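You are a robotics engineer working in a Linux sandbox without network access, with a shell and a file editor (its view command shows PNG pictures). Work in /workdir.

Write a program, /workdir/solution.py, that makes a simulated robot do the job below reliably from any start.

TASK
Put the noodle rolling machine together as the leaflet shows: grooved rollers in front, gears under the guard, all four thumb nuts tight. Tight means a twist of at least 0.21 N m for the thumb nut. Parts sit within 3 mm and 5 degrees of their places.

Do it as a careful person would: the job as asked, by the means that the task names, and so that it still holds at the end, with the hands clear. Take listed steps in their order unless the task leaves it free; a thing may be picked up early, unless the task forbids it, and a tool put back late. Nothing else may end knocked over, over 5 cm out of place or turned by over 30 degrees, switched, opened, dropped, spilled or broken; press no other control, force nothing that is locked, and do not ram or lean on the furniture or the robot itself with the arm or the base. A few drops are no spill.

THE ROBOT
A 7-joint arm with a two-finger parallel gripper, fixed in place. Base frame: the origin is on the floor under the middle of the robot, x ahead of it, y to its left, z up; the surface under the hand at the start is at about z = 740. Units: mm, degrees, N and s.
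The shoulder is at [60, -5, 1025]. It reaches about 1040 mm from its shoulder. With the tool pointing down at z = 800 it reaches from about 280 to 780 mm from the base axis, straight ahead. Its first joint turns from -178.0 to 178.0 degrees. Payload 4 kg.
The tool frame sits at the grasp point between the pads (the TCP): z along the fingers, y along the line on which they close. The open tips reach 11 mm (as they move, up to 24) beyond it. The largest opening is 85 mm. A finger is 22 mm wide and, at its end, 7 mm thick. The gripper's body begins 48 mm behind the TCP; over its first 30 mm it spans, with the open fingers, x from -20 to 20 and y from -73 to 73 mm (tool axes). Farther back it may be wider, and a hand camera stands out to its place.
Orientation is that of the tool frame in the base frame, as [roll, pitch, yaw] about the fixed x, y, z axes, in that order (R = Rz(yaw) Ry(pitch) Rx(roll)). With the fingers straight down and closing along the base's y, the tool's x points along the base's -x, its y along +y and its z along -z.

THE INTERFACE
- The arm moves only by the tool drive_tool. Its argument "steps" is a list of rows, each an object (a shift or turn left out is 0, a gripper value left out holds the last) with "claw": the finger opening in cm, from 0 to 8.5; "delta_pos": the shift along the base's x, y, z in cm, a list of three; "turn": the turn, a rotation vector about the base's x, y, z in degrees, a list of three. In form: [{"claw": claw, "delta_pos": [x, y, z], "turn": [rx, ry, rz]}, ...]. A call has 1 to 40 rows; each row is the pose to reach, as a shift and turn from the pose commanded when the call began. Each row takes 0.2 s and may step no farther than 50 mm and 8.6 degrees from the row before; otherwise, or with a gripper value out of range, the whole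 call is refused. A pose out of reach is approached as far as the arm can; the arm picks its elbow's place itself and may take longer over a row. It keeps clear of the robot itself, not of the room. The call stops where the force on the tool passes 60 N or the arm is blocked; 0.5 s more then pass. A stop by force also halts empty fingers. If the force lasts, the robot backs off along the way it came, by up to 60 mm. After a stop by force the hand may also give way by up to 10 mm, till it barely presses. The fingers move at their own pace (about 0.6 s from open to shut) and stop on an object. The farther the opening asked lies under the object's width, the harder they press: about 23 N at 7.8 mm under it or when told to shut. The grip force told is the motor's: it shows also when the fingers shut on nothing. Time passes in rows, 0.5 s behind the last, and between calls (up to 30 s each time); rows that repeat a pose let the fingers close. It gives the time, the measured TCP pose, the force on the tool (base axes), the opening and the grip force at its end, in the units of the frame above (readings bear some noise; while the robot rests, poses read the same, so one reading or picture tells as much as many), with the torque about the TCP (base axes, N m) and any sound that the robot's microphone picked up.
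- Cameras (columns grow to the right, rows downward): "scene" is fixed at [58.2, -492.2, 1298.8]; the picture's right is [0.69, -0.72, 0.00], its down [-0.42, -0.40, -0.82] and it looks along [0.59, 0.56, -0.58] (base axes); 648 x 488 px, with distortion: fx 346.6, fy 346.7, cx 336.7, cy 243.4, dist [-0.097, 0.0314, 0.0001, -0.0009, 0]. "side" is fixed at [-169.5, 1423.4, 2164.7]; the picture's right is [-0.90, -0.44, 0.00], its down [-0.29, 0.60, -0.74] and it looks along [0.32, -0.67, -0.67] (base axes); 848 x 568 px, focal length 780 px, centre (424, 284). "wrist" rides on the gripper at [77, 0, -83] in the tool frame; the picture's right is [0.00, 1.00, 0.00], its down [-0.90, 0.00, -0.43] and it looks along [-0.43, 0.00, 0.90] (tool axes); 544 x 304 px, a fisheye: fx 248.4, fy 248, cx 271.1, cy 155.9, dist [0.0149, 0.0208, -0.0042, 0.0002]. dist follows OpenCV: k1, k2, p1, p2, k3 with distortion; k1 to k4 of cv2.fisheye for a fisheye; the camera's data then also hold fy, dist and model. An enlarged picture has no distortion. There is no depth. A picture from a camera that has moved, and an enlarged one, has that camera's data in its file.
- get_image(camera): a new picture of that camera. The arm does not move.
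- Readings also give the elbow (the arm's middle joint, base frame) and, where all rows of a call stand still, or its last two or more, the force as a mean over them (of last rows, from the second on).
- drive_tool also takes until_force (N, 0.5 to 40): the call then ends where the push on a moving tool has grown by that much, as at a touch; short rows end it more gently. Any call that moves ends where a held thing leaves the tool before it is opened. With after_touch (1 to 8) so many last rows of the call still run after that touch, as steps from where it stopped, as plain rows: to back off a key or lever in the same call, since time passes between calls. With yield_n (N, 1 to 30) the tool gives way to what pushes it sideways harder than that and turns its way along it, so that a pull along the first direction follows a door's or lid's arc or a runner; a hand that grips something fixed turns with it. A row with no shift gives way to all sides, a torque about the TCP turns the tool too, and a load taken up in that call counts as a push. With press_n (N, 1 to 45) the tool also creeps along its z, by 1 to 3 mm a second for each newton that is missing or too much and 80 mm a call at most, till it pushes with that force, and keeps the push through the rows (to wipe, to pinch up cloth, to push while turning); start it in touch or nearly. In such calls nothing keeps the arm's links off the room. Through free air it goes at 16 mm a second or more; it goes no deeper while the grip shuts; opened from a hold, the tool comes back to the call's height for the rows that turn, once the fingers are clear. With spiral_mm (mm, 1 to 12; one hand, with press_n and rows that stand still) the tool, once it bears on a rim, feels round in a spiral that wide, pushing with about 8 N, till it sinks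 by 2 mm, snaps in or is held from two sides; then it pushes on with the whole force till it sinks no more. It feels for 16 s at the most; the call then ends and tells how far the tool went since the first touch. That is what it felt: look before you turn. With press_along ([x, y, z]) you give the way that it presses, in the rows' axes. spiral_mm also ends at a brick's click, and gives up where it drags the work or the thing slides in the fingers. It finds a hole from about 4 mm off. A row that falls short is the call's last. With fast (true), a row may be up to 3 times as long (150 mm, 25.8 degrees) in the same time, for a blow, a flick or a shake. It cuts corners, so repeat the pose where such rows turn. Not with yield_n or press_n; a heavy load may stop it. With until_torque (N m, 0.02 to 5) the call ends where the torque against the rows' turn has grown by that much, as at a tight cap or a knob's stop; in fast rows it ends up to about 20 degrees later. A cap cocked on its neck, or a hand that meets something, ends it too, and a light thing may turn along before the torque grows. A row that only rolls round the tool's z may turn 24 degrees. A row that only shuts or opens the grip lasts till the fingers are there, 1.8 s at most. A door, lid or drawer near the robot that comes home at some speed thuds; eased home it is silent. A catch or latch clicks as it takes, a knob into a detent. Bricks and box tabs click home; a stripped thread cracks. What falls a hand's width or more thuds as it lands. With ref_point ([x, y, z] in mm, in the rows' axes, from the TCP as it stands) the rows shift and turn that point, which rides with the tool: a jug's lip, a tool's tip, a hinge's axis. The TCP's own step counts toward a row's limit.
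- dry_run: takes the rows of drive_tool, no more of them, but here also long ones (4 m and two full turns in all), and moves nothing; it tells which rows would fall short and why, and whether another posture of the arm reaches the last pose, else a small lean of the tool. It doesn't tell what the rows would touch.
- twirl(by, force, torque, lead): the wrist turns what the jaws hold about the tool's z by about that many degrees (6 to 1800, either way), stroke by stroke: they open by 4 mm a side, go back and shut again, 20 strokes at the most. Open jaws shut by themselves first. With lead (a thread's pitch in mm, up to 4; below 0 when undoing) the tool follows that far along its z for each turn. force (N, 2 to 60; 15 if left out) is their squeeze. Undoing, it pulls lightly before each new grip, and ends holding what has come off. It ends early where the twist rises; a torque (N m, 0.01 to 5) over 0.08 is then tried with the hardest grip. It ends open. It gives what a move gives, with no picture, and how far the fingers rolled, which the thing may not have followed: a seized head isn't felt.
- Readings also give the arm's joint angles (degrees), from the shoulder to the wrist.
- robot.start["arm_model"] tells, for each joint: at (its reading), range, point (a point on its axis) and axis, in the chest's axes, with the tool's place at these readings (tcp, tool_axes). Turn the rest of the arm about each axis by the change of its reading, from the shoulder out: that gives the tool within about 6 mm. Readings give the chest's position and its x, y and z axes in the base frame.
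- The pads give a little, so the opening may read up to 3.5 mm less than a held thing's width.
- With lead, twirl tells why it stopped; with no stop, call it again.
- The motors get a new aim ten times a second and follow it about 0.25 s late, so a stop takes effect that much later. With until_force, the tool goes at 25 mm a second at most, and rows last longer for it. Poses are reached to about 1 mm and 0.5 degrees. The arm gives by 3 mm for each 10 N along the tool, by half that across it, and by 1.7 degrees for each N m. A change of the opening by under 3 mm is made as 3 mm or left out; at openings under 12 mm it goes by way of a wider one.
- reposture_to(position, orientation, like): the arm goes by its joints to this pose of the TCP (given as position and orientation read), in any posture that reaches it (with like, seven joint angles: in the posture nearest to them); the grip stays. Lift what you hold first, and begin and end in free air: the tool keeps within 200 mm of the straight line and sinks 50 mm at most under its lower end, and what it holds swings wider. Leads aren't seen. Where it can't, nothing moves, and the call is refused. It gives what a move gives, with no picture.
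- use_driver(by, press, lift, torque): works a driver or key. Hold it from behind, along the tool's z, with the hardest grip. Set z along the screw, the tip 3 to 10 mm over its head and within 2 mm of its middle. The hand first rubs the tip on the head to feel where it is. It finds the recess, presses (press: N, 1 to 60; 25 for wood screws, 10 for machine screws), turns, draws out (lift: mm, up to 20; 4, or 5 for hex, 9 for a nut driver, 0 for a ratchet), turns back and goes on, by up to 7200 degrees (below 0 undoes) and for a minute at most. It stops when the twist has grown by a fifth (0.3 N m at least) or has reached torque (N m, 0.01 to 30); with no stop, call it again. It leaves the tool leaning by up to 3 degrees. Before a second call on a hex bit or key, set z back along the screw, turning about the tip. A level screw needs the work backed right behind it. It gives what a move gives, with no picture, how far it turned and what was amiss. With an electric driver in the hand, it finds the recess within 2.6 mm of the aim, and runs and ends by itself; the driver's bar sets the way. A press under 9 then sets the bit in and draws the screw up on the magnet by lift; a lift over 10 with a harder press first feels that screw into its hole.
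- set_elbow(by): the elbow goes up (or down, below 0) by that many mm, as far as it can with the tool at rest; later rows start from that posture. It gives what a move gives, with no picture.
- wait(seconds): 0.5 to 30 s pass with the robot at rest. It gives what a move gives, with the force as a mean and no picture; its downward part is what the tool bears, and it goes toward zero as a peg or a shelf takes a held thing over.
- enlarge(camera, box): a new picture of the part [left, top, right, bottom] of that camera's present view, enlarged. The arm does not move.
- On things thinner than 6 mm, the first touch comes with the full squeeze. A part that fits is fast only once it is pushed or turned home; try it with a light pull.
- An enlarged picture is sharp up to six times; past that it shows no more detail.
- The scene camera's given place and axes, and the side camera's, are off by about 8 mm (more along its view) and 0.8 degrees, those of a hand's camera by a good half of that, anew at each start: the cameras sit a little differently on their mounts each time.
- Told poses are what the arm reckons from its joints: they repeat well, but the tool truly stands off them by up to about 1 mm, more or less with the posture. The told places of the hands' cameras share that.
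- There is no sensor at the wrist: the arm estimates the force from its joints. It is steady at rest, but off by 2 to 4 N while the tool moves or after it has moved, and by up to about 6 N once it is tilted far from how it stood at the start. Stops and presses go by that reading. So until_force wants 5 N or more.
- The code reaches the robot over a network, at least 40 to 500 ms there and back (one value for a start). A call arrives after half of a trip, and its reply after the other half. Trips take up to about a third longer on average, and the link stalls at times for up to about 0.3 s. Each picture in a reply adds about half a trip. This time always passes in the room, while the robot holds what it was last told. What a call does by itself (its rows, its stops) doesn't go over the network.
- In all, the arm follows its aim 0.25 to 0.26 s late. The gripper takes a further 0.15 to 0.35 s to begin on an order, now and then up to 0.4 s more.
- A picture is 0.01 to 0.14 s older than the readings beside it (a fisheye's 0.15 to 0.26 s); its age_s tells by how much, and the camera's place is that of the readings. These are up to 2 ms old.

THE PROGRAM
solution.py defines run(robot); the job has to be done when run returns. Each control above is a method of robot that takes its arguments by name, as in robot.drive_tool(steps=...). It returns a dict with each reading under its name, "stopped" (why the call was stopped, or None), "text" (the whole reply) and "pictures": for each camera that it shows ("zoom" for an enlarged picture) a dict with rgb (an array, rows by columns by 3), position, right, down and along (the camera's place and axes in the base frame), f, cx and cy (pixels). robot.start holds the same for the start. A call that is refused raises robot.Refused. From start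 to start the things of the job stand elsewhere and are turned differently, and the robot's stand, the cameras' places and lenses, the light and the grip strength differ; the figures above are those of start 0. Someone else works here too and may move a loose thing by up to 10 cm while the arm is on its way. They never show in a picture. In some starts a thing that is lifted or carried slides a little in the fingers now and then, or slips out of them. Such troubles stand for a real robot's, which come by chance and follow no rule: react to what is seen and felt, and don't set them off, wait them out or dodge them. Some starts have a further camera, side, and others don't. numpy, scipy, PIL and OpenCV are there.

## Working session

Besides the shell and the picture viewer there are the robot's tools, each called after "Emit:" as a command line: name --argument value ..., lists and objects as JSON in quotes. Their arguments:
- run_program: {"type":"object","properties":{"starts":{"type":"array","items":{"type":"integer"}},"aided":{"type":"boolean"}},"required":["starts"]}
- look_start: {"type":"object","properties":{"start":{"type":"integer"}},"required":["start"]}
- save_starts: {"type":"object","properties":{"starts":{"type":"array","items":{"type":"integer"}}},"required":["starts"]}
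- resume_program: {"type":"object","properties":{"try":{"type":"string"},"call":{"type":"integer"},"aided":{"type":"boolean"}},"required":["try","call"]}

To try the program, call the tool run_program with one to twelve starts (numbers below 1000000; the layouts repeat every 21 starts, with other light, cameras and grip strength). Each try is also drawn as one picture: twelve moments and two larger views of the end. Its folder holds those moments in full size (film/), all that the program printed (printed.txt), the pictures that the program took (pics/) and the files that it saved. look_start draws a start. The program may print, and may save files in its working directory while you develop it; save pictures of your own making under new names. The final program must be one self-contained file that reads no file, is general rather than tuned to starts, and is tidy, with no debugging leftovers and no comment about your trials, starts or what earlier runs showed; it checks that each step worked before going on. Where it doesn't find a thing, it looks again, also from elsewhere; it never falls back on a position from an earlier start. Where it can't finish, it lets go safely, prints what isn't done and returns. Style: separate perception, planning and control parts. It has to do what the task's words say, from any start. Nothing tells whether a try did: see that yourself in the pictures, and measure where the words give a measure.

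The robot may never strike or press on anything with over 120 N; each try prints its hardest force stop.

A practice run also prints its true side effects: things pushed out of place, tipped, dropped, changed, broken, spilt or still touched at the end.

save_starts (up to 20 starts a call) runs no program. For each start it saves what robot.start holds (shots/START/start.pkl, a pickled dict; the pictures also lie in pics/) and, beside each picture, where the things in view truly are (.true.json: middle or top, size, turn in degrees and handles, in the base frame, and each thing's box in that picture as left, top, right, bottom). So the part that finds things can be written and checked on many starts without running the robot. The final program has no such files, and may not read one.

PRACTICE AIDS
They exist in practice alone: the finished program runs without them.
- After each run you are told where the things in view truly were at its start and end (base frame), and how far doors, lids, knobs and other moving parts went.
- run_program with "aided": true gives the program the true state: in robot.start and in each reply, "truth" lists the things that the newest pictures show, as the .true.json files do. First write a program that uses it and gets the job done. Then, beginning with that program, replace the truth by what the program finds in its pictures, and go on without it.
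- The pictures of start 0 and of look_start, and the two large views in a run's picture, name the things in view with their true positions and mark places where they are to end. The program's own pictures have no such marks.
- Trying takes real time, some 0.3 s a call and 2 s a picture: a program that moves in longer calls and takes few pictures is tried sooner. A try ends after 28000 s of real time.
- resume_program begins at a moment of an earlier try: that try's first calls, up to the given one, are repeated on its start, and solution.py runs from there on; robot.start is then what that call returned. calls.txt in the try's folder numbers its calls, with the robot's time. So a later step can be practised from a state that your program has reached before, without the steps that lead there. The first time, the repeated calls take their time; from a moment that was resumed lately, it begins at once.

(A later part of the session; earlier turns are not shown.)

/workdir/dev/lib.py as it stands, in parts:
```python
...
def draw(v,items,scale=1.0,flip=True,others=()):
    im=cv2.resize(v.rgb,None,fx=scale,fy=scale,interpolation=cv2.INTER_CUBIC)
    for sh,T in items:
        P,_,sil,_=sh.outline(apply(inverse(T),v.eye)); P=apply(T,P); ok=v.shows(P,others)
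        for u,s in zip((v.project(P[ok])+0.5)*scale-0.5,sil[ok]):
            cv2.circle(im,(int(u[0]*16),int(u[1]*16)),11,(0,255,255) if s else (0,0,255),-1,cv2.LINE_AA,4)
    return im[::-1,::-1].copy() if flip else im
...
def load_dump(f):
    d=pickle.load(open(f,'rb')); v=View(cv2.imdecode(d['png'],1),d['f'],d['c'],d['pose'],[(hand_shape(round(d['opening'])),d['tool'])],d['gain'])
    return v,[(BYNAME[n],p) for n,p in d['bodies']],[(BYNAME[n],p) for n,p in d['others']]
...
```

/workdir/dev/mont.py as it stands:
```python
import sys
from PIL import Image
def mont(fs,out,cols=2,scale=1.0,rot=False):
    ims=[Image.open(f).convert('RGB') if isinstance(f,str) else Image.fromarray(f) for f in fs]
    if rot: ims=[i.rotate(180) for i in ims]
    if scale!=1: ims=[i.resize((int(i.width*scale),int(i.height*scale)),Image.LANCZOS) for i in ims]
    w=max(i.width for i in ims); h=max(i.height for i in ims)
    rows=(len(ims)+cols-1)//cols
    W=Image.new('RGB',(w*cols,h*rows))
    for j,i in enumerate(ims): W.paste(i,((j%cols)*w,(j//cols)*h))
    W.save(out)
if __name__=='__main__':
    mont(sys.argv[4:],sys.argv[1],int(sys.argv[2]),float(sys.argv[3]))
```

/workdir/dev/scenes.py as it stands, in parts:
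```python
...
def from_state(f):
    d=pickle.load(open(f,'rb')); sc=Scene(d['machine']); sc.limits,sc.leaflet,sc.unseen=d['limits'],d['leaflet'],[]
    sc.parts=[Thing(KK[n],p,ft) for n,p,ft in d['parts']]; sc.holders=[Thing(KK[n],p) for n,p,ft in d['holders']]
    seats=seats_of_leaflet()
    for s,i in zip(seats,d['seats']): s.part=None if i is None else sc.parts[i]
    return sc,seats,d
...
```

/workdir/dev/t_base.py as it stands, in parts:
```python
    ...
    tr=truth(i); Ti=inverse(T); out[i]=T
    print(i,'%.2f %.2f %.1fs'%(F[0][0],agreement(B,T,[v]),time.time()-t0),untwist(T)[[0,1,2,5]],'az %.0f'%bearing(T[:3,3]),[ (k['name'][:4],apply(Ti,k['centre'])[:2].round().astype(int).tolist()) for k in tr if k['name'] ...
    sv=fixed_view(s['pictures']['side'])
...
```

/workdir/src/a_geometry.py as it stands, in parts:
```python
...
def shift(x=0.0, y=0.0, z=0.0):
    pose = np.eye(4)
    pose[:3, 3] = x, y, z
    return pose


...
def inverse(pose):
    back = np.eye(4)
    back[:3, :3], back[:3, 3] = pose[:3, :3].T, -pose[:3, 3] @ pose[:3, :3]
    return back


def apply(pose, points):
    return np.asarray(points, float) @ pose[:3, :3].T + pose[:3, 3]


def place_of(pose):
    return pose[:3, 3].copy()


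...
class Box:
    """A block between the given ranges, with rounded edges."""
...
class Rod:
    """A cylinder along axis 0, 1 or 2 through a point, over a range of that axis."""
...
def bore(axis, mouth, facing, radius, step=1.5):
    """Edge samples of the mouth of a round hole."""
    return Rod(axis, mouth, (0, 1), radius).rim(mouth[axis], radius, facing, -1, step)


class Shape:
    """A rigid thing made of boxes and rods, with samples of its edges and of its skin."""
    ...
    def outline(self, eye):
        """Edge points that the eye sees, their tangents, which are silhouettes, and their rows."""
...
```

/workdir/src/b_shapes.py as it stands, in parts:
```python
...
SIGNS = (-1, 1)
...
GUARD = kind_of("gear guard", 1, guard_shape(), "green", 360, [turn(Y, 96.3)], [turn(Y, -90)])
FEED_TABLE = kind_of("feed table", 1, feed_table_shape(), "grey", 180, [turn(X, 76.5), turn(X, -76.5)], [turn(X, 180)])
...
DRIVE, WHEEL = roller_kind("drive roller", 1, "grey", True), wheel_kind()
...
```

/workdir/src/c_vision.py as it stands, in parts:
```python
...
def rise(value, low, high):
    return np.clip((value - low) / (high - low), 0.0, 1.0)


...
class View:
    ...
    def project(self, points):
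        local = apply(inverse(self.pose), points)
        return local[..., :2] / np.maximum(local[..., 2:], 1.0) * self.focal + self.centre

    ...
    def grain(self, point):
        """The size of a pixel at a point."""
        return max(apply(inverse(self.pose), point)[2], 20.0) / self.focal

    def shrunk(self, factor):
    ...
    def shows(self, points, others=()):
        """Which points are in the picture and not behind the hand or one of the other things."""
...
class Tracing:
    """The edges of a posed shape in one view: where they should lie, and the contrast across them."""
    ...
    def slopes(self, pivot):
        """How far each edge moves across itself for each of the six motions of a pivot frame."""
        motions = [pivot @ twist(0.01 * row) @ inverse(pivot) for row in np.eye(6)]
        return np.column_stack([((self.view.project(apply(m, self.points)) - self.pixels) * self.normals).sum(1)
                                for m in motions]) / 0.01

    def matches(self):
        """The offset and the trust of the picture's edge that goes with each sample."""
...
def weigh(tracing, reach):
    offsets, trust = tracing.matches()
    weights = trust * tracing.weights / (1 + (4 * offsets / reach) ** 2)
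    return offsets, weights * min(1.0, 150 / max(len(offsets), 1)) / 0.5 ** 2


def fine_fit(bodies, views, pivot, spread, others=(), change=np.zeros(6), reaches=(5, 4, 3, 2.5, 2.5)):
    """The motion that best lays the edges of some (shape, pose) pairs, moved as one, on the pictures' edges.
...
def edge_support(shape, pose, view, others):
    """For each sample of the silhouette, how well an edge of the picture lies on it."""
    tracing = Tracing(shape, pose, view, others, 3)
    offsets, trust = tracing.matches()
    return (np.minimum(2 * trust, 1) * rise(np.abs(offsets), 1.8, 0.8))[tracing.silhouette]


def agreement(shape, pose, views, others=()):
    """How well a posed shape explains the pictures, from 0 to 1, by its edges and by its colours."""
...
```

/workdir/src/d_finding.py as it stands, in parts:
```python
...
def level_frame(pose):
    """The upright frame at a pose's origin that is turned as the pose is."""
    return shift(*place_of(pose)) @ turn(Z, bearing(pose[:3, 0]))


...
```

```bash
cd /workdir/dev; cat > t6.py <<'E'
from lib import *
ims=[]
for f in ['026_start4/d/121_633_see','026_start16/d/084_575_see','026_start15/d/086_568_see']:
    v,B,O=load_dump(f'/workdir/runs/{f}.pkl'); sh,T=B[0]; s=v.shrunk(int(np.clip(0.45 / v.grain(apply(T, sh.middle)), 1, 4)))
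    tr=Tracing(sh,T,s,O,3); off,trust=tr.matches(); L=apply(inverse(T),tr.points); out=((tr.pixels-s.project(apply(T,sh.middle)))*tr.normals).sum(1)
    print(f,'grain',s.grain(apply(T,sh.middle)),'eye',apply(inverse(T),v.eye))
    key=[(round(abs(p[0])) if abs(p[0])>57 or abs(abs(p[0])-30)<0.9 else -1,round(p[1]) if abs(p[1])>25.5 or abs(abs(p[1])-15.5)<.9 else 0,round(p[2]) if min(abs(p[2]-z) for z in(0,46,50,62))<.9 else -1,int(np.sign(p[0])) if abs(p[0])>57 else 0) for p in L]
    for k in sorted(set(key)):
        m=np.array([q==k for q in key])&tr.silhouette
        if m.sum()>4: print('  ',k,m.sum(),'off out %.2f mm'%(np.median((off*np.sign(out))[m])*s.grain(apply(T,sh.middle))),'sd %.2f'%off[m].std(),'trust %.2f'%trust[m].mean())
    im=draw(v,B,3,False,O); u=(v.project(apply(T,(-59,26,55)))*3).astype(float); ims.append(cv2.getRectSubPix(im,(400,400),tuple(u))); u=(v.project(apply(T,(59,26,55)))*3).astype(float); ims.append(cv2.getRectSubPix(im,(400,400),tuple(u)))
mont(ims,'/workdir/pics/a.png',3)
E
python t6.py; cat ../src/a_geometry.py | sed -n 75,263p
```

```text
026_start4/d/121_633_see grain 0.33527807355848815 eye [-71.84   0.36 229.07]
   (-1, -26, 49, 0) 43 off out -0.70 mm sd 0.78 trust 0.95
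   (-1, 26, 49, 0) 43 off out -0.39 mm sd 0.48 trust 0.99
   (58, 0, 61, -1) 19 off out 0.09 mm sd 0.72 trust 1.00
   (60, -26, -1, -1) 5 off out 0.23 mm sd 1.06 trust 1.00
   (60, 0, 47, -1) 19 off out -0.61 mm sd 0.13 trust 1.00
   (60, 0, 62, 1) 19 off out 0.00 mm sd 0.38 trust 0.05
   (60, 26, -1, -1) 5 off out 0.29 mm sd 1.06 trust 1.00
026_start16/d/084_575_see grain 0.33202505944890887 eye [-78.57  -0.5  231.84]
   (-1, -26, 49, 0) 43 off out -0.37 mm sd 0.81 trust 0.79
   (-1, 26, 49, 0) 43 off out -0.15 mm sd 0.77 trust 0.78
   (58, 0, 61, -1) 19 off out -0.67 mm sd 2.01 trust 0.98
   (60, -26, -1, -1) 5 off out 0.05 mm sd 0.23 trust 0.84
   (60, 0, 47, -1) 19 off out 0.15 mm sd 0.76 trust 0.55
   (60, 0, 62, 1) 19 off out 0.07 mm sd 0.16 trust 1.00
   (60, 26, -1, -1) 5 off out 0.11 mm sd 1.03 trust 0.43
026_start15/d/086_568_see grain 0.34856571493464994 eye [-53.56 158.55 178.35]
   (-1, -26, 50, 0) 43 off out -0.11 mm sd 0.30 trust 1.00
   (-1, 15, 0, 0) 23 off out -0.32 mm sd 0.30 trust 1.00
   (-1, 26, 46, 0) 43 off out 0.77 mm sd 0.87 trust 0.85
   (30, 0, 1, 0) 12 off out 0.02 mm sd 0.65 trust 0.92
   (30, 15, -1, 0) 14 off out -0.09 mm sd 0.17 trust 0.96
   (60, 0, 61, -1) 19 off out 0.09 mm sd 0.51 trust 0.95
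   (60, 0, 62, 1) 19 off out 0.69 mm sd 0.38 trust 0.97
   (60, 26, -1, -1) 5 off out -0.35 mm sd 0.17 trust 1.00
   (60, 26, -1, 1) 5 off out 0.09 mm sd 0.16 trust 1.00
def gap(a, b):
    """Distance and angle between two poses."""
    six = untwist(inverse(a) @ b)
    return np.linalg.norm(six[:3]), np.linalg.norm(six[3:])


def bearing(v):
    return np.degrees(np.arctan2(v[1], v[0]))


def heading(degrees):
    return turn(Z, degrees)[:3, 0]


def wrap(degrees):
    return (degrees + 180.0) % 360.0 - 180.0


def angle_between(a, b):
    return np.degrees(np.arccos(np.clip(unit(a) @ unit(b), -1.0, 1.0)))


def spaced(low, high, step):
    """Middles of equal pieces of a range, each about a step long."""
    count = max(1, int((high - low) / step + 0.63))
    return low + (np.arange(count) + 0.5) * (high - low) / count


def spanning(low, high, step):
    """Values from one end of a range to the other, a step apart at most."""
    return np.linspace(low, high, int(np.ceil(abs(high - low) / step)) + 1)


def edge_rows(points, tangent, first, second, rounding, side=0.0):
    """Edge samples: core point, tangent, both face normals, rounding, and side for a rod's flank."""
    columns = [np.broadcast_to(c, points.shape) for c in (points, tangent, first, second)]
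    return np.hstack(columns + [np.tile([rounding, side], (len(points), 1))])


class Box:
    """A block between the given ranges, with rounded edges."""

    def __init__(self, x, y, z, rounding=0.0, colour=None, drawn=True):
        limits = np.sort(np.array([x, y, z], float), axis=1)
        self.middle, self.half = limits.mean(1), (limits[:, 1] - limits[:, 0]) / 2
        self.rounding, self.colour, self.drawn = rounding, colour, drawn
        normals = np.vstack([np.eye(3), -np.eye(3)])
        self.planes = np.column_stack([normals, normals @ self.middle + np.tile(self.half, 2)])

    def edges(self, step):
        rows, axes, core = [], np.eye(3), self.half - self.rounding
        for k, s, t in itertools.product(range(3), (-1, 1), (-1, 1)):
            i, j = (k + 1) % 3, (k + 2) % 3
            run = spaced(-core[k], core[k], step)[:, None] * axes[k]
            points = self.middle + run + s * core[i] * axes[i] + t * core[j] * axes[j]
            rows.append(edge_rows(points, axes[k], s * axes[i], t * axes[j], self.rounding))
        return np.vstack(rows)

    def skin(self, step):
        rows = []
        for k, s in itertools.product(range(3), (-1, 1)):
            runs = [[s * h] if i == k else spaced(-h, h, step) for i, h in enumerate(self.half)]
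            points = self.middle + np.array(list(itertools.product(*runs)))
            rows.append(np.hstack([points, np.tile(s * np.eye(3)[k], (len(points), 1))]))
        return np.vstack(rows)

    def wire(self, step):
        runs = ([spanning(-h, h, step) if i == k else (-h, h) for i, h in enumerate(self.half)] for k in range(3))
        return self.middle + np.unique([point for run in runs for point in itertools.product(*run)], axis=0)


class Rod:
    """A cylinder along axis 0, 1 or 2 through a point, over a range of that axis."""

    def __init__(self, axis, through, span, radius, rounding=0.0, colour=None, drawn=True):
        self.axis, self.u, self.v = np.roll(np.eye(3), -axis, axis=0)
        self.foot = np.asarray(through, float) * (1 - self.axis)
        self.span, self.radius, self.rounding = sorted(span), radius, rounding
        self.colour, self.drawn = colour, drawn
        normals = np.vstack([self.spokes(12), self.axis, -self.axis])
        reach = np.r_[np.full(12, 0.97 * radius), self.span[1], -self.span[0]]
        self.planes = np.column_stack([normals, normals @ self.foot + reach])

    def spokes(self, count):
        angles = np.arange(count)[:, None] * 2 * np.pi / count
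        return np.cos(angles) * self.u + np.sin(angles) * self.v

    def rim(self, level, radius, facing, outward, step):
        spokes = self.spokes(max(12, int(2 * np.pi * self.radius / step / 4 + 0.37) * 4))
        points = self.foot + level * self.axis + radius * spokes
        return edge_rows(points, np.cross(self.axis, spokes), facing * self.axis, outward * spokes, self.rounding)

    def edges(self, step):
        r, (low, high) = self.rounding, self.span
        core = self.foot + spaced(low + r, high - r, step)[:, None] * self.axis
        flanks = [edge_rows(core, self.axis, 0, 0, self.radius, side) for side in (-1, 1)]
        return np.vstack(flanks + [self.rim(low + r, self.radius - r, -1, 1, step),
                                   self.rim(high - r, self.radius - r, 1, 1, step)])

    def skin(self, step):
        spokes = self.spokes(max(8, int(2 * np.pi * self.radius / step)))
        rows = [np.hstack([self.foot + level * self.axis + self.radius * spokes, spokes])
                for level in spaced(*self.span, step)]
        for (level, facing), radius in itertools.product(zip(self.span, (-1, 1)), spaced(0, self.radius, step)):
            spokes = self.spokes(max(3, int(2 * np.pi * radius / step)))
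            points = self.foot + level * self.axis + radius * spokes
            rows.append(np.hstack([points, np.tile(facing * self.axis, (len(points), 1))]))
        return np.vstack(rows)

    def wire(self, step):
        ring = self.foot + self.radius * self.spokes(max(2, int(np.pi * self.radius / step / 2)) * 4)
        return np.vstack([ring + level * self.axis for level in spanning(*self.span, 1.5 * step)])


def bore(axis, mouth, facing, radius, step=1.5):
    """Edge samples of the mouth of a round hole."""
    return Rod(axis, mouth, (0, 1), radius).rim(mouth[axis], radius, facing, -1, step)


class Shape:
    """A rigid thing made of boxes and rods, with samples of its edges and of its skin."""

    def __init__(self, solids, marks=(), step=3.0, colour=None):
        self.solids, self.colour = solids, colour
        self.planes = np.stack([s.planes[np.arange(14) % len(s.planes)] for s in solids])
        edges, skin, self.colours = list(marks), [], []
        owners = [-1] * sum(len(rows) for rows in marks)
        for index, solid in enumerate(solids):
            others = np.arange(len(solids)) != index
            rows = solid.skin(2 * step)
            rows = rows[self.distance(rows[:, :3], others) > 0.05]
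            skin.append(rows)
            self.colours += [solid.colour or colour] * len(rows)
            if solid.drawn:
                rows = solid.edges(step)
                corner = rows[:, :3] + rows[:, 12:13] * (rows[:, 6:9] + rows[:, 9:12])
                edges.append(rows[(self.distance(corner, others) > 0.3) | (rows[:, 13] != 0)])
                owners += [index] * len(edges[-1])
        self.owners = np.array(owners)
        self.edges = np.vstack(edges) if edges else np.zeros((0, 14))
        self.skin, self.colours = np.vstack(skin), np.array(self.colours)
        self.wire, self.sketch = (np.vstack([solid.wire(k * step) for solid in solids]) for k in (2, 8))
        self.low, self.high = self.wire.min(0), self.wire.max(0)
        self.middle, self.radius = (self.low + self.high) / 2, np.linalg.norm(self.high - self.low) / 2

    def distance(self, points, which=slice(None)):
        """How far points lie outside the shape (at least); negative inside."""
        planes = self.planes[which]
        return (planes[..., :3] @ points.T - planes[..., 3:]).max(1).min(0, initial=np.inf)

    def nearest(self, points, enough):
        """The least distance of the points, up to what is enough."""
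        near = ((points > self.low - enough) & (points < self.high + enough)).all(1)
        return self.distance(points[near]).min(initial=enough)

    def hides(self, eye, points, margin, owners=-1):
        """Which points the shape, grown by a margin, hides from the eye; a point's own solid doesn't count."""
        normals, reach = self.planes[..., :3], self.planes[..., 3:] + margin
        inside = reach - normals @ points.T
        rate = normals @ (eye - points).T
        cut = inside / np.where(np.abs(rate) < 1e-9, 1e-9, rate)
        enter = np.where(rate <= -1e-9, cut, 0.0).max(1, initial=0.0)
        leave = np.where(rate > -1e-9, cut, 1.0).min(1, initial=1.0)
        return ((enter < leave) & (np.arange(len(self.planes))[:, None] != owners)).any(0)

    def outline(self, eye):
        """Edge points that the eye sees, their tangents, which are silhouettes, and their rows."""
        core, tangent, first, second = (self.edges[:, k:k + 3] for k in (0, 3, 6, 9))
        rounding, side = self.edges[:, 12], self.edges[:, 13]
        sight = eye - core
        sees_first, sees_second = (sight * first).sum(1) > rounding, (sight * second).sum(1) > rounding
        across, outward = unit(np.cross(tangent, sight)), unit(first + second)
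        across *= np.where(side != 0, side, np.sign((across * outward).sum(1)))[:, None]
        crease = sees_first & sees_second
        points = core + rounding[:, None] * np.where(crease[:, None], outward, across)
        rows = np.flatnonzero(sees_first | sees_second | (side != 0))
        rows = rows[~self.hides(eye, points[rows] + 0.3 * unit(sight[rows]), -0.1, self.owners[rows])]
        return points[rows], tangent[rows], ~crease[rows], rows


def clearance(shape, pose, others, enough):
    """The room between a posed shape and the other (shape, pose) pairs, up to what is enough."""
    for other, there in others:
        between = inverse(there) @ pose
        middle = apply(between, shape.middle)
        if np.linalg.norm(middle - np.clip(middle, other.low, other.high)) < shape.radius + enough:
            enough = other.nearest(apply(between, shape.wire), enough)
            enough = shape.nearest(apply(inverse(between), other.wire), enough)
    return enough
```

View /workdir/pics/a.png

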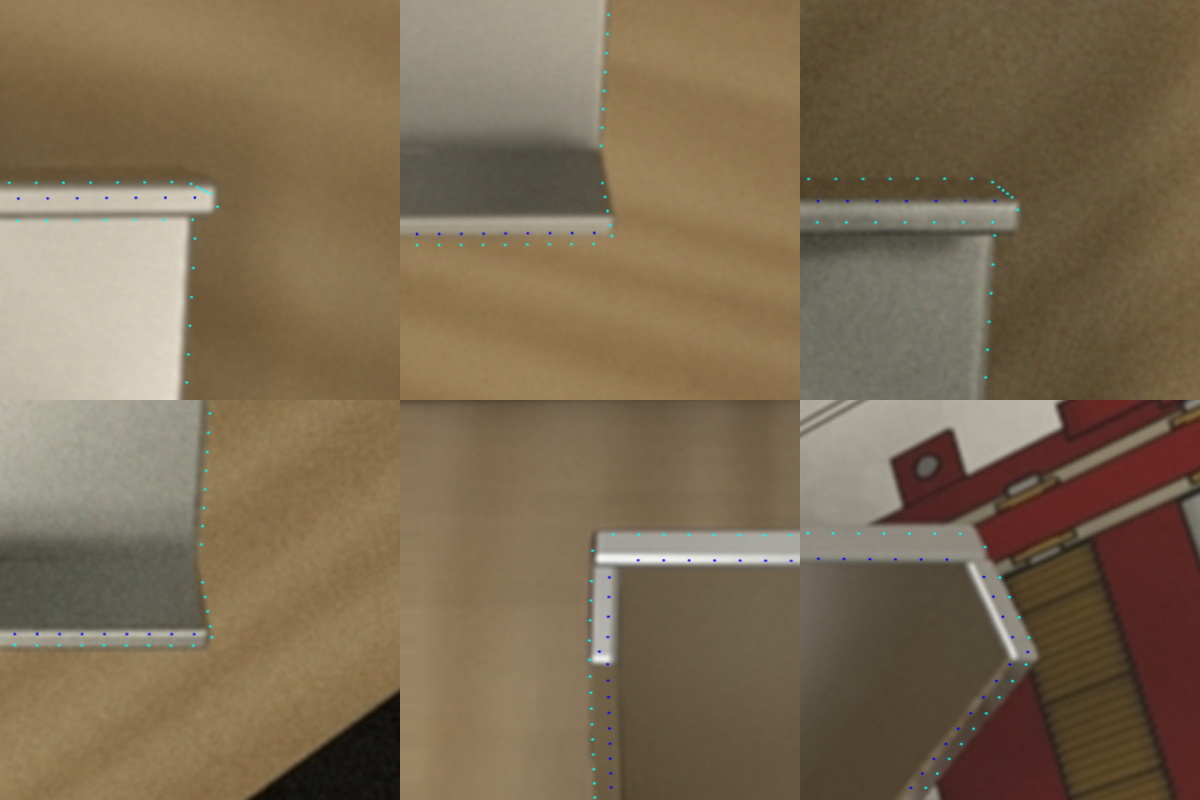

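```bash
cd /workdir/dev; cat ba.py; tail -25 fit_parts.py; grep -n "def load_dump" -A6 lib.py
```

```text
"""dev: bundle adjustment of dimensions"""
import sys,pickle; sys.path.insert(0,'/workdir/src')
from a_geometry import *
from mont import mont
class V:
    def __init__(s,l):
        p=l['pic']; s.rgb=p['rgb']; s.f=p['f']; s.c=np.array([p['cx'],p['cy']])
        s.told=frame(p['position'],p['right'],p['down'],p['along']); s.told[:3,:3]=Rotation.from_matrix(s.told[:3,:3]).as_matrix()
        st=l['state']; s.tool=shift(*st['position']); s.tool[:3,:3]=Rotation.from_euler('xyz',st['orientation'],degrees=True).as_matrix()
        s.pose=s.told; s.img=cv2.GaussianBlur(np.sqrt(s.rgb.astype(np.float32)/255)*255,(0,0),0.8); s.q=st['joint angles']
    def proj(s,P,pose=None):
        q=apply(inverse(s.pose if pose is None else pose),P); return q[:,:2]/q[:,2:]*s.f+s.c
def search(v,u,n,R):
    t=np.stack([-n[:,1],n[:,0]],1); k=np.arange(-R-1,R+1.01,0.5)
    prof=0
    for o in (-1.5,0,1.5):
        m=(u[:,None]+k[None,:,None]*n[:,None]+o*t[:,None]).astype(np.float32)
        prof=prof+cv2.remap(v.img,m[...,0],m[...,1],cv2.INTER_CUBIC,borderMode=cv2.BORDER_REPLICATE)/3
    g=np.linalg.norm(prof[:,2:]-prof[:,:-2],axis=2); k=k[1:-1]
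    a,b,c=g[:,:-2],g[:,1:-1],g[:,2:]; k=k[1:-1]
    pk=(b>=a)&(b>c)&(b>3)
    off=k+0.25*(a-c)/np.minimum(a-2*b+c,-1e-6)
    sc=np.where(pk,np.sqrt(b)*np.exp(-0.5*(k/(R/1.5))**2),0); j=sc.argmax(1); i=np.arange(len(u))
    return off[i,j],np.where(pk[i,j],b[i,j],0)
def draw(v,items,scale=1.5):
    im=cv2.resize(v.rgb,None,fx=scale,fy=scale,interpolation=cv2.INTER_CUBIC)
    for sh,T in items:
        P,_,sil,_=sh.outline(apply(inverse(T),v.pose[:3,3]))
        for u,s in zip((v.proj(apply(T,P))+0.5)*scale-0.5,sil):
            if abs(u).max()<5000: cv2.circle(im,(int(u[0]*16),int(u[1]*16)),14,(0,255,255) if s else (0,0,255),-1,cv2.LINE_AA,4)
    return im[::-1,::-1].copy()
def adjust(make,dims,T,views,free=(),cam=np.zeros(6),camsig=0,viewsig=(0.5,0.15),Tsig=(20,20,20,10,10,10),ranges=(12,8,6,4,3,2,2,2),usetool=False,verbose=True,vd=None,crease=0.4):
    dims=dict(dims); free=list(free); nv=len(views); vd=np.zeros((nv,6)) if vd is None else vd.copy(); cam=cam.copy(); T0=T; tw=np.zeros(6)
    Cn=frame([77,0,-83],Y,unit([-0.903,0,-0.43]),unit([-0.43,0,0.903]))
    def vp(v,cam,d): return (v.tool@Cn if usetool else v.told)@twist(cam)@twist(d)
    for R in ranges:
        sh=make(dims); alt=[make({**dims,k:dims[k]+0.01}) for k in free]
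        n=12+len(free)+6*nv; H=np.zeros((n,n)); g=np.zeros(n); res=[]
        for i,v in enumerate(views):
            v.pose=vp(v,cam,vd[i]); T=T0@twist(tw); eye=apply(inverse(T),v.pose[:3,3])
            P,E,sil,rows=sh.outline(eye); u=v.proj(apply(T,P)); e=unit(v.proj(apply(T,P+0.1*E))-u); nn=np.stack([-e[:,1],e[:,0]],1)
            ok=(u>3).all(1)&(u<np.array(v.rgb.shape[1::-1])-4).all(1)
            if not ok.any(): continue
            P,u,nn,sil,rows=P[ok],u[ok],nn[ok],sil[ok],rows[ok]
            r,st=search(v,u,nn,R); w=np.minimum(st/15,1)*np.where(sil,1,crease)/(1+(r/(R/4))**2)/0.5**2
            J=np.zeros((len(u),n)); d=lambda u2,h:((u2-u)*nn).sum(1)/h
            for k in range(6):
                h=np.eye(6)[k]*0.01
                J[:,k]=d(v.proj(apply(T0@twist(tw+h),P)),0.01)
                J[:,6+k]=J[:,12+len(free)+6*i+k]=d(v.proj(apply(T,P),v.pose@twist(h)),0.01)
            for k,a in enumerate(alt):
                if len(a.edges)!=len(sh.edges): print('count flip',free[k]); continue
                P2,_,_,rows2=a.outline(eye); full=np.full((len(sh.edges),3),np.nan); full[rows2]=P2; P2=np.where(np.isnan(full[rows]),P,full[rows])
                J[:,12+k]=np.clip(d(v.proj(apply(T,P2)),0.01),-50,50)
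            H+=J.T@(J*w[:,None]); g+=J.T@(w*r); res.append((np.median(abs(r[st>0])),(st>0).mean()))
        sig=np.r_[Tsig,np.array([5,5,5,.5,.5,.5])*camsig+1e-6,np.full(len(free),3.),np.tile(np.repeat(viewsig,3),nv)+1e-6]+1e-6
        x=np.r_[tw,cam if camsig else np.zeros(6),np.zeros(len(free)),vd.ravel()]
        s=np.linalg.solve(H+np.diag(sig**-2),g-x*sig**-2)
        tw+=s[:6]; cam+=s[6:12]; vd+=s[12+len(free):].reshape(-1,6)
        for k,f in enumerate(free): dims[f]+=s[12+k]
    T=T0@twist(tw)
    for i,v in enumerate(views): v.pose=vp(v,cam,vd[i])
    if verbose:
        np.set_printoptions(precision=2,suppress=True,linewidth=150)
        print('pose',untwist(T),'cam',cam,'res',np.array(res).T); print({k:round(float(dims[k]),2) for k in free})
    return dims,T,cam,vd
from scipy.ndimage import maximum_filter1d, gaussian_filter1d
def coarse(sh,T,v,sig,R=40,cam=np.zeros(6)):
    """per-view pose search; returns object pose"""
    rng=np.random.default_rng(0); v.pose=v.told@twist(cam); sig=np.array(sig,float)
    for rep in range(2):
        P,E,sil,rows=sh.outline(apply(inverse(T),v.pose[:3,3])); u=v.proj(apply(T,P)); e=unit(v.proj(apply(T,P+0.1*E))-u); n=np.stack([-e[:,1],e[:,0]],1)
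        ok=(u>3).all(1)&(u<540).all(1); P,u,n,e,sil=P[ok],u[ok],n[ok],e[ok],sil[ok]
        J=np.stack([((v.proj(apply(T@twist(h*0.01),P))-u)*n).sum(1)/0.01 for h in np.eye(6)],1)
        k=np.arange(-R-1,R+2.); prof=0
        for o in (-2,0,2):
            m=(u[:,None]+k[None,:,None]*n[:,None]+o*e[:,None]).astype(np.float32)
            prof=prof+cv2.remap(v.img,m[...,0],m[...,1],cv2.INTER_LINEAR,borderMode=cv2.BORDER_REPLICATE)/3
        g=np.linalg.norm(prof[:,2:]-prof[:,:-2],axis=2); g=g**2/(g**2+12**2)
        pop=np.zeros((1,6)); sp=sig.copy()
        for tol in (R/8,R/16,R/32,R/60):
            G=gaussian_filter1d(maximum_filter1d(g,2*int(tol/2)+1,axis=1),max(tol/2,0.5),axis=1)*np.where(sil,1,0.5)[:,None]
            c=np.vstack([pop,pop[rng.integers(len(pop),size=2500)]+rng.normal(size=(2500,6))*sp])
            idx=np.clip(np.rint(c@J.T)+R,0,2*R).astype(int)
            sc=G[np.arange(len(u)),idx].mean(1); pop=c[np.argsort(-sc)[:10]]; sp=sp*0.45
        T=T@twist(pop[0]); sig=sig*0.3; R=max(R//3,8)
    return T
def seed(sh,T,views,sig,cam=np.zeros(6),R=40):
    vd=[]
    for v in views:
        Ti=coarse(sh,T,v,sig,R,cam); vd.append(untwist(inverse(v.pose)@T@inverse(Ti)@v.pose))
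    return np.array(vd)
    S=[Rod(0,(0,0,0),(-d['w'],d['w']),42,0.7),Rod(0,(0,0,0),(d['w'],d['h1']),d['hr'],0.7),Rod(0,(0,0,0),(d['h0'],-d['w']),d['hr'],0.7),Rod(0,(0,d['ky'],d['kz']),(d['k0'],-d['w']),d['kr'],2.)]
    return Shape(S,[bore(0,(d['h1'],0,0),1,d['br']),bore(0,(d['w'],0,0),1,d['ir'])],2.0)
def feed(d):
    S=[Box((-60,60),(-d['w'],d['w']),(d['z0'],d['z1']),0.8),Box((-d['bl'],d['bl']),(d['b0'],d['b1']),(0,d['z0']),0.8)]
    for s in (-1,1): S.append(Box((s*d['li'],s*60),(-d['w'],d['w']),(d['z1'],d['h']),0.8))
    return Shape(S,(),2.0)
jobs=dict(
 frame=(frame_,dict(w=9.,fw=15.,fh=6.,sb=33.,a=21.,b=34.,h=94.,hy=66.,hr=4.7),shift(537,-59,740)@turn(Z,-90),range(10,14),25),
 bar=(bar,dict(w=9.,h=12.,hy=66.,hr=4.7),shift(384,-105,740),range(14,18),25),
 block=(block,dict(i=9.6,o=12.5,h=22.,h2=22.,w=6.),shift(464,-284,740)@turn(Z,55),range(18,22),60),
 nut=(nut,dict(lo=3.,h=15.,r=14.,r1=4.8,r2=4.1),shift(347,-229,740),range(22,25),60),
 guard=(guard,dict(a=3.,b=6.,c=14.,o=-14.,h=92.,lh=3.,th=89.,e=53.),shift(565,-279,740)@turn(Z,170),range(25,30),25),
 roller=(roller,dict(l=65.,r=14.,s0=-97.,sr=6.,g0=93.,g1=105.,gr=15.),shift(465,406,764)@turn(Z,-96)@shift(-4,0,0),range(30,34),20),
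 drive=(lambda d:roller(d,1),dict(l=65.,r=14.,s0=-100.,sr=6.,g0=93.,g1=105.,gr=15.,t0=-128.,tr=5.),shift(528,414,764)@turn(Z,-96)@shift(11.5,0,0),range(30,34),20),
 wheel=(wheel,dict(w=8.,h1=16.,h0=-10.,hr=12.,ky=0.,kz=28.,k0=-35.,kr=7.,br=5.3,ir=34.),shift(666,430,786)@turn(Z,-101)@shift(9,0,0),range(34,36),30),
 feed=(feed,dict(w=26.5,z0=46.,z1=50.,bl=30.,b0=-15.,b1=15.,li=57.,h=62.),shift(771,547,740)@turn(Z,152),range(36,38),30))
if __name__=='__main__':
  ims=[]
  for k in sys.argv[1:]:
    mk,d,T,ii,R=jobs[k]; vs=[V(L[i]) for i in ii]; print(k)
    vd=seed(mk(d),T,vs,(1.2,1.2,1,0.3,0.3,0.7),cam,R)
    s=R/25
    d,T,_,vd=adjust(mk,d,T,vs,d.keys(),cam=cam,vd=vd*0.5,viewsig=(0.4,0.1),Tsig=(3,3,0.5,.3,.3,2),ranges=[int(r*s+.5) for r in (10,8,8,6,6,5,4,4,3,3,2,2)])
    ims+=[draw(v,[(mk(d),T)],1) for v in (vs[0],vs[-1] if k in('wheel','feed','nut') else vs[2])]
  mont(ims,'../pics/a.png',4 if len(ims)>6 else 3)
42:def load_dump(f):
43-    d=pickle.load(open(f,'rb')); v=View(cv2.imdecode(d['png'],1),d['f'],d['c'],d['pose'],[(hand_shape(round(d['opening'])),d['tool'])],d['gain'])
44-    return v,[(BYNAME[n],p) for n,p in d['bodies']],[(BYNAME[n],p) for n,p in d['others']]
45-def note(*a): pass
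46-def dump(*a): pass
```

```bash
cd /workdir/dev; cat > t_dims.py <<'E'
from lib import *
def feed(d):
    S=[Box((-d['l'],d['l']),(-d['w'],d['w']),(d['z0'],d['z1']),d['r']),Box((-d['bl'],d['bl']),(-d['b'],d['b']),(0,d['z0']),0.8,'dark')]
    return Shape(S+[Box((s*d['li'],s*d['lo']),(-d['lw'],d['lw']),(d['z1'],d['h']),0.5) for s in SIGNS],(),2.47,'grey')
def wheel(d):
    solids = [Rod(0, (0, 0, 0), (-d['w'], d['w']), d['R'], 0.7), Rod(0, (0, 0, 0), (-d['h0'], d['h1']), d['hr'], 0.7), Rod(0, (0, 0, d['kz']), (-d['k0'], -d['w']), d['kr'], 2.0, "dark")]
    marks = [bore(0, (s * x, 0, 0), s, radius, step) for s in SIGNS for x, radius, step in ((d['h1'] if s>0 else d['h0'], d['br'], 1.5), (d['w'], d['ir'], 3.0))]
    return Shape(solids, marks, 2.0, "red")
def guard(d):
    solids = [Box((d['a'], d['b']), (-d['w'], d['w']), (0, d['h']), 0.8), Box((d['b'], d['c']), (-d['w'], d['w']), (0, d['lh']), 0.8), Box((d['o'], d['a']), (-d['w'], d['w']), (d['th'], d['h']), 0.8)]
    return Shape(solids + [Box((d['o'], d['a']), (s * d['e'], s * d['w']), (0, d['th']), 0.8) for s in SIGNS], colour="green")
J=dict(feed=(FEED_TABLE,feed,dict(l=60,w=26.5,z0=46,z1=50,bl=30,b=15.5,li=57,lo=60,lw=26.5,h=62,r=0.8),'r'),
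 wheel=(WHEEL,wheel,dict(w=8,R=42,h0=14,h1=14,hr=12,kz=26,k0=36,kr=6.9,br=5.6,ir=34.3),''),
 guard=(GUARD,guard,dict(a=.4,b=4.3,c=14,o=-14.5,w=56,h=92,lh=3.9,th=88,e=52),'b'))
kind,make,dims,fixed=J[sys.argv[1]]; free=[k for k in dims if k not in fixed.split()]
data=[]
for f in sorted(glob.glob('/workdir/runs/02[346]_*/d/*.pkl')):
    tag=f[:-4].split('_')[-1]
    if tag not in('see','hold','inspect','review'): continue
    d=pickle.load(open(f,'rb'))
    if not any(n==kind.name for n,_ in d['bodies']): continue
    v,B,O=load_dump(f); T=[p for s,p in B if s is kind.shape][0]; O=O+[b for b in B if b[0] is not kind.shape]
    if v.shows(apply(T,kind.shape.sketch),O).mean()<0.5: continue
    v=v.shrunk(int(np.clip(0.55/v.grain(place_of(T)),1,4)))
    if agreement(kind.shape,T,[v],O)>(0.3 if tag!='review' else 0.72): data.append([v,T,O,tag]); v.cache.pop('red',None); [v.cache.pop(k,None) for k in list(v.cache)]
data=data[::1+len(data)//70]; print(len(data),'views')
for reach in (4,3,3,2.5,2.5,2.5):
    sh=make(dims); alt=[make({**dims,k:dims[k]+0.004}) for k in free]; H=np.eye(len(free))/2**2; g=np.zeros(len(free)); sup=[]
    for row in data:
        v,T,O,tag=row; piv=level_frame(T); spread=np.array((3,3,0.7,0.3,0.3,3) if tag!='hold' and kind is not WHEEL else (2,2,2,2,2,2))
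        T=row[1]=fine_fit([(sh,T)],[v],piv,spread,O,reaches=(reach,))@T
        eye=apply(inverse(T),v.eye); P,_,_,rows=sh.outline(eye); seen=v.shows(apply(T,P),O); tr=Tracing(sh,T,v,O,reach); off,w=weigh(tr,reach); A=tr.slopes(piv); D=np.zeros((len(off),len(free)))
        for k,a in enumerate(alt):
            if len(a.edges)!=len(sh.edges): continue
            P2,_,_,r2=a.outline(eye); full=np.full((len(sh.edges),3),np.nan); full[r2]=P2; P2=np.where(np.isnan(full[rows]),P,full[rows])[seen]
            D[:,k]=np.clip(((v.project(apply(T,P2))-tr.pixels)*tr.normals).sum(1)/0.004,-8,8)
        AA=np.linalg.inv((A.T*w)@A+np.diag(spread**-2.)); AD=(A.T*w)@D
        H+=(D.T*w)@D-AD.T@AA@AD; g+=D.T@(w*off)-AD.T@AA@(A.T@(w*off)); sup.append(edge_support(sh,T,v,O).mean())
    s=np.linalg.solve(H,g)
    for k,x in zip(free,s): dims[k]+=1.5*x
    print('%.2f %.2f'%tuple(np.percentile(sup,[10,50])),{k:round(float(x),1) for k,x in dims.items()})
E
export OMP_NUM_THREADS=1; (timeout 560 python t_dims.py feed > o1.txt 2>&1 &  timeout 560 python t_dims.py wheel >o2.txt 2>&1; wait); cat o1.txt o2.txt;  timeout 200 python t_dims.py guard
```

```text
41 views
0.65 0.81 {'l': 60.1, 'w': 26.2, 'z0': 45.6, 'z1': 49.8, 'bl': 30.1, 'b': 15.4, 'li': 57.3, 'lo': 59.9, 'lw': 26.4, 'h': 62.0, 'r': 0.8}
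0.72 0.89 {'l': 60.2, 'w': 26.2, 'z0': 45.6, 'z1': 50.0, 'bl': 30.1, 'b': 15.4, 'li': 57.3, 'lo': 60.0, 'lw': 26.4, 'h': 62.0, 'r': 0.8}
0.75 0.90 {'l': 60.2, 'w': 26.1, 'z0': 45.5, 'z1': 50.0, 'bl': 30.2, 'b': 15.4, 'li': 57.4, 'lo': 60.0, 'lw': 26.4, 'h': 62.0, 'r': 0.8}
0.78 0.91 {'l': 60.3, 'w': 26.1, 'z0': 45.4, 'z1': 50.0, 'bl': 30.2, 'b': 15.3, 'li': 57.4, 'lo': 60.0, 'lw': 26.4, 'h': 62.0, 'r': 0.8}
0.81 0.92 {'l': 60.3, 'w': 26.1, 'z0': 45.3, 'z1': 50.0, 'bl': 30.2, 'b': 15.3, 'li': 57.5, 'lo': 60.1, 'lw': 26.4, 'h': 62.0, 'r': 0.8}
0.81 0.93 {'l': 60.3, 'w': 26.1, 'z0': 45.2, 'z1': 50.0, 'bl': 30.2, 'b': 15.3, 'li': 57.5, 'lo': 60.1, 'lw': 26.4, 'h': 62.0, 'r': 0.8}
46 views
0.71 0.79 {'w': 8.0, 'R': 42.0, 'h0': 13.6, 'h1': 13.4, 'hr': 11.8, 'kz': 25.9, 'k0': 36.4, 'kr': 6.7, 'br': 5.4, 'ir': 34.2}
0.74 0.83 {'w': 8.0, 'R': 41.9, 'h0': 13.2, 'h1': 13.0, 'hr': 11.8, 'kz': 25.9, 'k0': 36.5, 'kr': 6.8, 'br': 5.4, 'ir': 34.1}
0.79 0.88 {'w': 8.0, 'R': 41.9, 'h0': 13.0, 'h1': 12.9, 'hr': 11.9, 'kz': 25.8, 'k0': 36.5, 'kr': 6.8, 'br': 5.3, 'ir': 34.1}
0.81 0.88 {'w': 8.0, 'R': 41.9, 'h0': 13.0, 'h1': 12.9, 'hr': 11.9, 'kz': 25.8, 'k0': 36.5, 'kr': 6.8, 'br': 5.3, 'ir': 34.1}
0.81 0.89 {'w': 8.0, 'R': 41.9, 'h0': 13.0, 'h1': 12.9, 'hr': 11.9, 'kz': 25.8, 'k0': 36.5, 'kr': 6.8, 'br': 5.3, 'ir': 34.1}
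0.81 0.89 {'w': 8.0, 'R': 41.8, 'h0': 13.0, 'h1': 12.9, 'hr': 11.9, 'kz': 25.8, 'k0': 36.5, 'kr': 6.8, 'br': 5.3, 'ir': 34.1}
38 views
0.50 0.95 {'a': -0.2, 'b': 4.3, 'c': 13.9, 'o': -14.6, 'w': 56.1, 'h': 91.2, 'lh': 1.9, 'th': 88.0, 'e': 52.1}
0.51 0.96 {'a': -0.2, 'b': 4.3, 'c': 14.0, 'o': -14.6, 'w': 56.1, 'h': 91.1, 'lh': 1.2, 'th': 87.2, 'e': 52.0}
0.52 0.95 {'a': -0.2, 'b': 4.3, 'c': 14.0, 'o': -14.6, 'w': 56.1, 'h': 91.0, 'lh': 0.9, 'th': 87.2, 'e': 52.0}
0.51 0.95 {'a': -0.3, 'b': 4.3, 'c': 14.0, 'o': -14.6, 'w': 56.0, 'h': 91.1, 'lh': 0.6, 'th': 87.3, 'e': 52.0}
0.52 0.96 {'a': -0.2, 'b': 4.3, 'c': 14.0, 'o': -14.6, 'w': 56.0, 'h': 91.2, 'lh': 0.5, 'th': 87.4, 'e': 51.9}
0.51 0.96 {'a': -0.2, 'b': 4.3, 'c': 14.0, 'o': -14.6, 'w': 55.9, 'h': 91.3, 'lh': 0.4, 'th': 87.5, 'e': 51.8}
```

```bash
cd /workdir/dev; grep -E '^\[(9[89]|1[0-7][0-9])\]' ../runs/026_start7/log.txt | grep -E '<-|push|inspect|aimed|hold|machine' | cut -c1-150; cat > t_roll.py <<'E'
from scenes import *
run=sys.argv[1]
st=max(glob.glob(f'/workdir/runs/{run}/s/*.pkl'),key=lambda f:int(os.path.basename(f)[:-4])); sc,seats,_=from_state(st); M=sc.machine
for f in sorted(glob.glob(f'/workdir/runs/{run}/d/*_inspect.pkl'))[2:int(sys.argv[2])]:
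    v,B,O=load_dump(f); A=B+O; row=[]
    for s in seats[2:6]:
        nom=M@s.pose; me=[b for b in A if b[0] is s.kind.shape and np.linalg.norm(place_of(b[1])-place_of(nom))<10]
        if not me: continue
        others=[b for b in A if b is not me[0]]; sh=s.kind.shape; res=[]
        for dx in np.arange(-7,7.1,0.5):
            T=nom@shift(dx); tr=Tracing(sh,T,v,others,3); 
            if not len(tr.points): res.append((0,dx,0)); continue
            off,trust=tr.matches(); m=np.abs(tr.slopes(T)[:,0])>0.5/v.grain(place_of(T))
            res.append((float((np.minimum(2*trust,1)*rise(np.abs(off),2,.5))[m].mean()) if m.sum()>10 else 0,dx,m.sum()))
        b=max(res); row.append('%+.1f(%.2f,%d)'%(b[1],b[0],b[2]) if b[0]>0.3 else '      -      ')
    print(os.path.basename(f)[:-12],*row)
E
python t_roll.py 026_start7 14; python t_roll.py 026_start0 14
```

```text
[98]   inspect 0.92 [ 0.49 -0.7  -0.09  0.   -0.04  0.1 ]
[98] lower front roller <- grooved roller [ 49.6  588.36 763.73] seat w 32 46.0 lean 0 skew 0 t 221.3
[107]   hold 0.94 [-0.28 -0.27 -0.26  0.08  0.4   0.12] width 31.6 F [-0.9 -0.8 -4.1]
[108]   machine [ 0.03  0.02 -0.12  0.04 -0.02  0.08]
[115]   aimed [-0.21  0.54 -0.28 -0.24  0.09 -0.1 ]
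[117]     push left 0.9 off [-0.3   0.62 -0.9 ] F [-3.  -0.1  3. ] None
[120]   inspect 0.84 [ 0.41 -0.93  0.12  0.    0.01  0.1 ]
[120] lower rear roller <- smooth roller [104.33 699.7  763.64] seat w 32 46.0 lean 0 skew 0 t 264.0
[129]   hold 0.92 [-0.15 -0.21 -0.2   0.14  0.49 -0.07] width 31.6 F [ 0.   0.2 -3.3]
[130]   machine [-0.22 -0.07 -0.17 -0.03 -0.01  0.01]
[137]   aimed [ 0.52  0.26 -0.15  0.03  0.27 -0.05]
[139]     push left 1.0 off [ 0.54 -0.66 -1.04] F [ 1.7 -1.1  2.8] None
[142]   inspect 0.91 [ 0.86  0.2   0.05 -0.   -0.   -0.06]
[142] upper front roller <- grooved roller [ 77.1  644.3  763.74] seat w 32 46.0 lean 0 skew 0 t 307.6
[151]   hold 0.91 [-0.37 -0.26 -0.14  0.15  0.31  0.16] width 31.6 F [ 1.3 -0.2 -3.8]
[152]   machine [ 0.   -0.01 -0.07 -0.01  0.02  0.11]
[156]   aimed [-0.04 -0.21  0.07 -0.23  0.23  0.32]
[157]     push left 0.5 off [-0.35 -0.31 -0.45] F [ 0.3 -0.2  1.7] None
[160]   inspect 0.85 [ 0.47  0.45 -0.13  0.   -0.01  0.25]
[160] drive roller <- drive roller [118.42 761.85 763.59] seat w 32 46.0 lean 24 skew 0 t 342.6
[171]   hold 1.02 [-0.2  -0.16 -0.34  0.15  0.68 -0.02] width 31.6 F [ 1.1  1.6 -3.9]
[172]   machine [-0.47  0.11  0.06  0.07 -0.09  0.06]
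[175]   aimed [ 0.26  0.14 -0.08 -0.23 -0.16 -0.02]
[176]     push left 0.9 off [ 0.14 -0.13 -0.88] F [-0.2 -1.  -2.7] row 28: force
[179]   inspect 0.95 [-0.71 -1.38 -0.01  0.    0.    0.03]
[179] front left block <- bearing block [695.84  73.92 750.82] seat w 24.8 38.8 lean 0 skew 0 t 382.8
022_120 -0.5(0.70,78)
026_142 -0.5(0.62,52) +1.0(0.66,76)
030_160 +1.0(0.84,13) +0.0(0.66,69) +0.5(0.68,101)
034_179 +6.5(0.85,12)       -       +5.5(0.79,38) -1.0(0.60,68)
038_198 +5.5(0.66,14)       -       +0.5(0.59,39)       -      
042_213 +0.5(0.76,20) +1.0(0.59,21) +0.5(0.64,29) -0.5(0.48,39)
046_235 -2.5(0.49,38)       -       -0.5(0.53,77)       -      
050_257 -5.5(0.50,24) +1.0(0.54,40) -0.5(0.73,43) -1.5(0.43,77)
054_276 -5.5(0.93,13) +1.5(0.69,13) +7.0(0.78,26) +0.5(0.70,46)
058_299 -7.0(0.77,23) +3.5(0.69,19) +1.5(0.77,66) -0.5(0.68,82)
062_352 -2.5(0.76,15)       -       +2.5(0.55,14)       -      
066_409       -             -             -             -      
020_107 -0.5(0.86,59)
024_129 +0.0(0.93,35) +5.5(0.65,63)
028_146 -1.5(0.87,26) +6.0(0.70,35) -0.5(0.70,63)
032_167 -0.5(0.81,16) -3.0(0.79,14) +5.0(0.74,43) -1.0(0.67,60)
036_184 +7.0(0.58,16)       -       +0.0(0.72,29)       -      
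040_206 +4.0(0.40,14) +3.5(0.68,11) -0.5(0.91,11) -1.5(0.61,12)
044_227 +0.0(0.63,26)       -       -7.0(0.55,50)       -      
048_248 +0.0(0.69,23) +6.0(0.46,57) -1.0(0.51,74) -1.0(0.45,68)
052_267 +0.0(1.00,13)       -       -4.5(0.94,23) -1.5(0.76,18)
056_284 +0.0(0.91,36) +5.5(0.62,44) -0.5(0.73,72) -1.0(0.65,59)
060_338 +0.0(0.67,15)       -       -6.0(0.76,14)       -      
064_391       -             -             -             -      
```

```bash
cd /workdir/dev; cat > t6.py <<'E'
from scenes import *
for run in sorted(glob.glob('/workdir/runs/026_*')):
    last=None; out=[]
    for st in sorted(glob.glob(f'{run}/s/*.pkl'),key=lambda f:int(os.path.basename(f)[:-4])):
        sc=from_state(st)[0]; w=[p for p in sc.parts if p.kind is WHEEL][0].pose
        if last is None or np.abs(w-last).max()>0.01: out.append('%s: %s ax%s handle%s'%(os.path.basename(st)[:-4],place_of(w).round(),w[:3,0].round(2),w[:3,2].round(2)))
        last=w
    print(run[-8:]); print('  '+'\n  '.join(out))
    for f in sorted(glob.glob(f'{run}/d/*_see.pkl')+glob.glob(f'{run}/d/*_hold.pkl')):
        d=pickle.load(open(f,'rb')); n,w=d['bodies'][0]
        if n=='hand wheel': print('     ',os.path.basename(f)[4:-4],place_of(w).round(),w[:3,0].round(2),w[:3,2].round(2))
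E
python t6.py
```

```text
6_start0
  41: [859. 376. 780.] ax[ 0.58 -0.82 -0.  ] handle[0.8  0.57 0.19]
  692: [530. 211. 819.] ax[ 0. -1.  0.] handle[0.5  0.   0.87]
      625_see [860. 376. 781.] [ 0.57 -0.82 -0.  ] [0.82 0.56 0.14]
      633_hold [ 567. -187.  812.] [1.   0.01 0.  ] [-0.01  0.89 -0.46]
      641_see [ 558. -189.  782.] [ 0.99 -0.1  -0.02] [ 0.08  0.88 -0.46]
      650_see [ 614. -198.  752.] [-0. -0. -1.] [-0.51  0.86  0.  ]
      657_hold [ 556. -200.  812.] [ 0.   -1.   -0.01] [ 1.  0. -0.]
      665_see [ 562. -201.  783.] [ 0.02 -1.    0.  ] [ 1.    0.02 -0.07]
      672_hold [530. 252. 898.] [-0.01 -1.   -0.  ] [ 1.   -0.01 -0.06]
_start13
  40: [771. 373. 780.] ax[-1.   -0.07 -0.02] handle[ 0.07 -0.99 -0.09]
  614: [632. 210. 818.] ax[ 0.01 -1.    0.  ] handle[0.71 0.   0.71]
      574_see [770. 373. 780.] [-1.   -0.07  0.  ] [ 0.07 -1.   -0.03]
      580_hold [ 526. -195.  810.] [-0.86 -0.5   0.  ] [ 0.44 -0.76 -0.49]
      588_see [ 530. -199.  781.] [-0.87 -0.49 -0.01] [ 0.39 -0.69 -0.61]
      594_hold [630. 251. 898.] [-0.01 -1.    0.01] [ 0.88 -0.01 -0.48]
_start15
  42: [242. 567. 780.] ax[-0.76  0.65 -0.01] handle[-0.5  -0.57  0.65]
  76: [133. 492. 782.] ax[ 0.5  -0.87  0.  ] handle[0.75 0.43 0.5 ]
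      45_see [241. 567. 782.] [-0.76  0.65 -0.  ] [-0.46 -0.53  0.71]
      52_hold [133. 492. 813.] [ 0.51 -0.86 -0.01] [0.74 0.43 0.52]
_start16
  42: [317. 495. 782.] ax[-0.66  0.75 -0.02] handle[-0.1  -0.07  0.99]
  79: [-45. 661. 782.] ax[-0.87 -0.5   0.  ] handle[ 0.25 -0.43  0.87]
  690: [368. 524. 819.] ax[ 0.7  -0.71 -0.  ] handle[0.19 0.18 0.97]
      45_see [317. 496. 783.] [-0.66  0.75 -0.01] [-0.09 -0.06  0.99]
      52_hold [-45. 659. 811.] [-0.87 -0.5   0.03] [ 0.25 -0.39  0.88]
      653_see [-40. 663. 782.] [-0.83 -0.56  0.02] [ 0.29 -0.41  0.87]
      663_see [ 32. 541. 782.] [-0.64 -0.77 -0.01] [-0.61  0.51 -0.61]
      669_hold [338. 552. 900.] [ 0.7  -0.72  0.  ] [-0.51 -0.5  -0.71]
6_start2
  41: [766. 448. 767.] ax[ 0.03 -0.44  0.9 ] handle[0.49 0.79 0.37]
  667: [629. 260. 820.] ax[-0.01 -1.   -0.  ] handle[ 0.87 -0.01  0.5 ]
      613_see [767. 447. 765.] [ 0.03 -0.43  0.9 ] [0.48 0.8  0.37]
      620_hold [ 552. -140.  812.] [-0.87 -0.5  -0.02] [ 0.44 -0.75 -0.5 ]
      628_see [ 554. -142.  783.] [-0.88 -0.47 -0.02] [ 0.39 -0.71 -0.59]
      638_see [ 577. -188.  782.] [-0.9  -0.44 -0.01] [ 0.06 -0.11 -0.99]
      644_hold [630. 301. 899.] [-0.02 -1.   -0.01] [-0.    0.01 -1.  ]
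6_start4
  42: [412. 601. 780.] ax[-0.59 -0.81 -0.01] handle[-0.11  0.09 -0.99]
  374: [587.  54. 782.] ax[1. 0. 0.] handle[ 0. -0. -1.]
      347_see [412. 601. 781.] [-0.59 -0.8   0.01] [-0.11  0.07 -0.99]
      355_hold [586.  55. 812.] [ 1.    0.02 -0.01] [-0.01  0.02 -1.  ]
6_start7
  43: [334. 810. 783.] ax[-0.92 -0.39 -0.01] handle[ 0.39 -0.92 -0.1 ]
```

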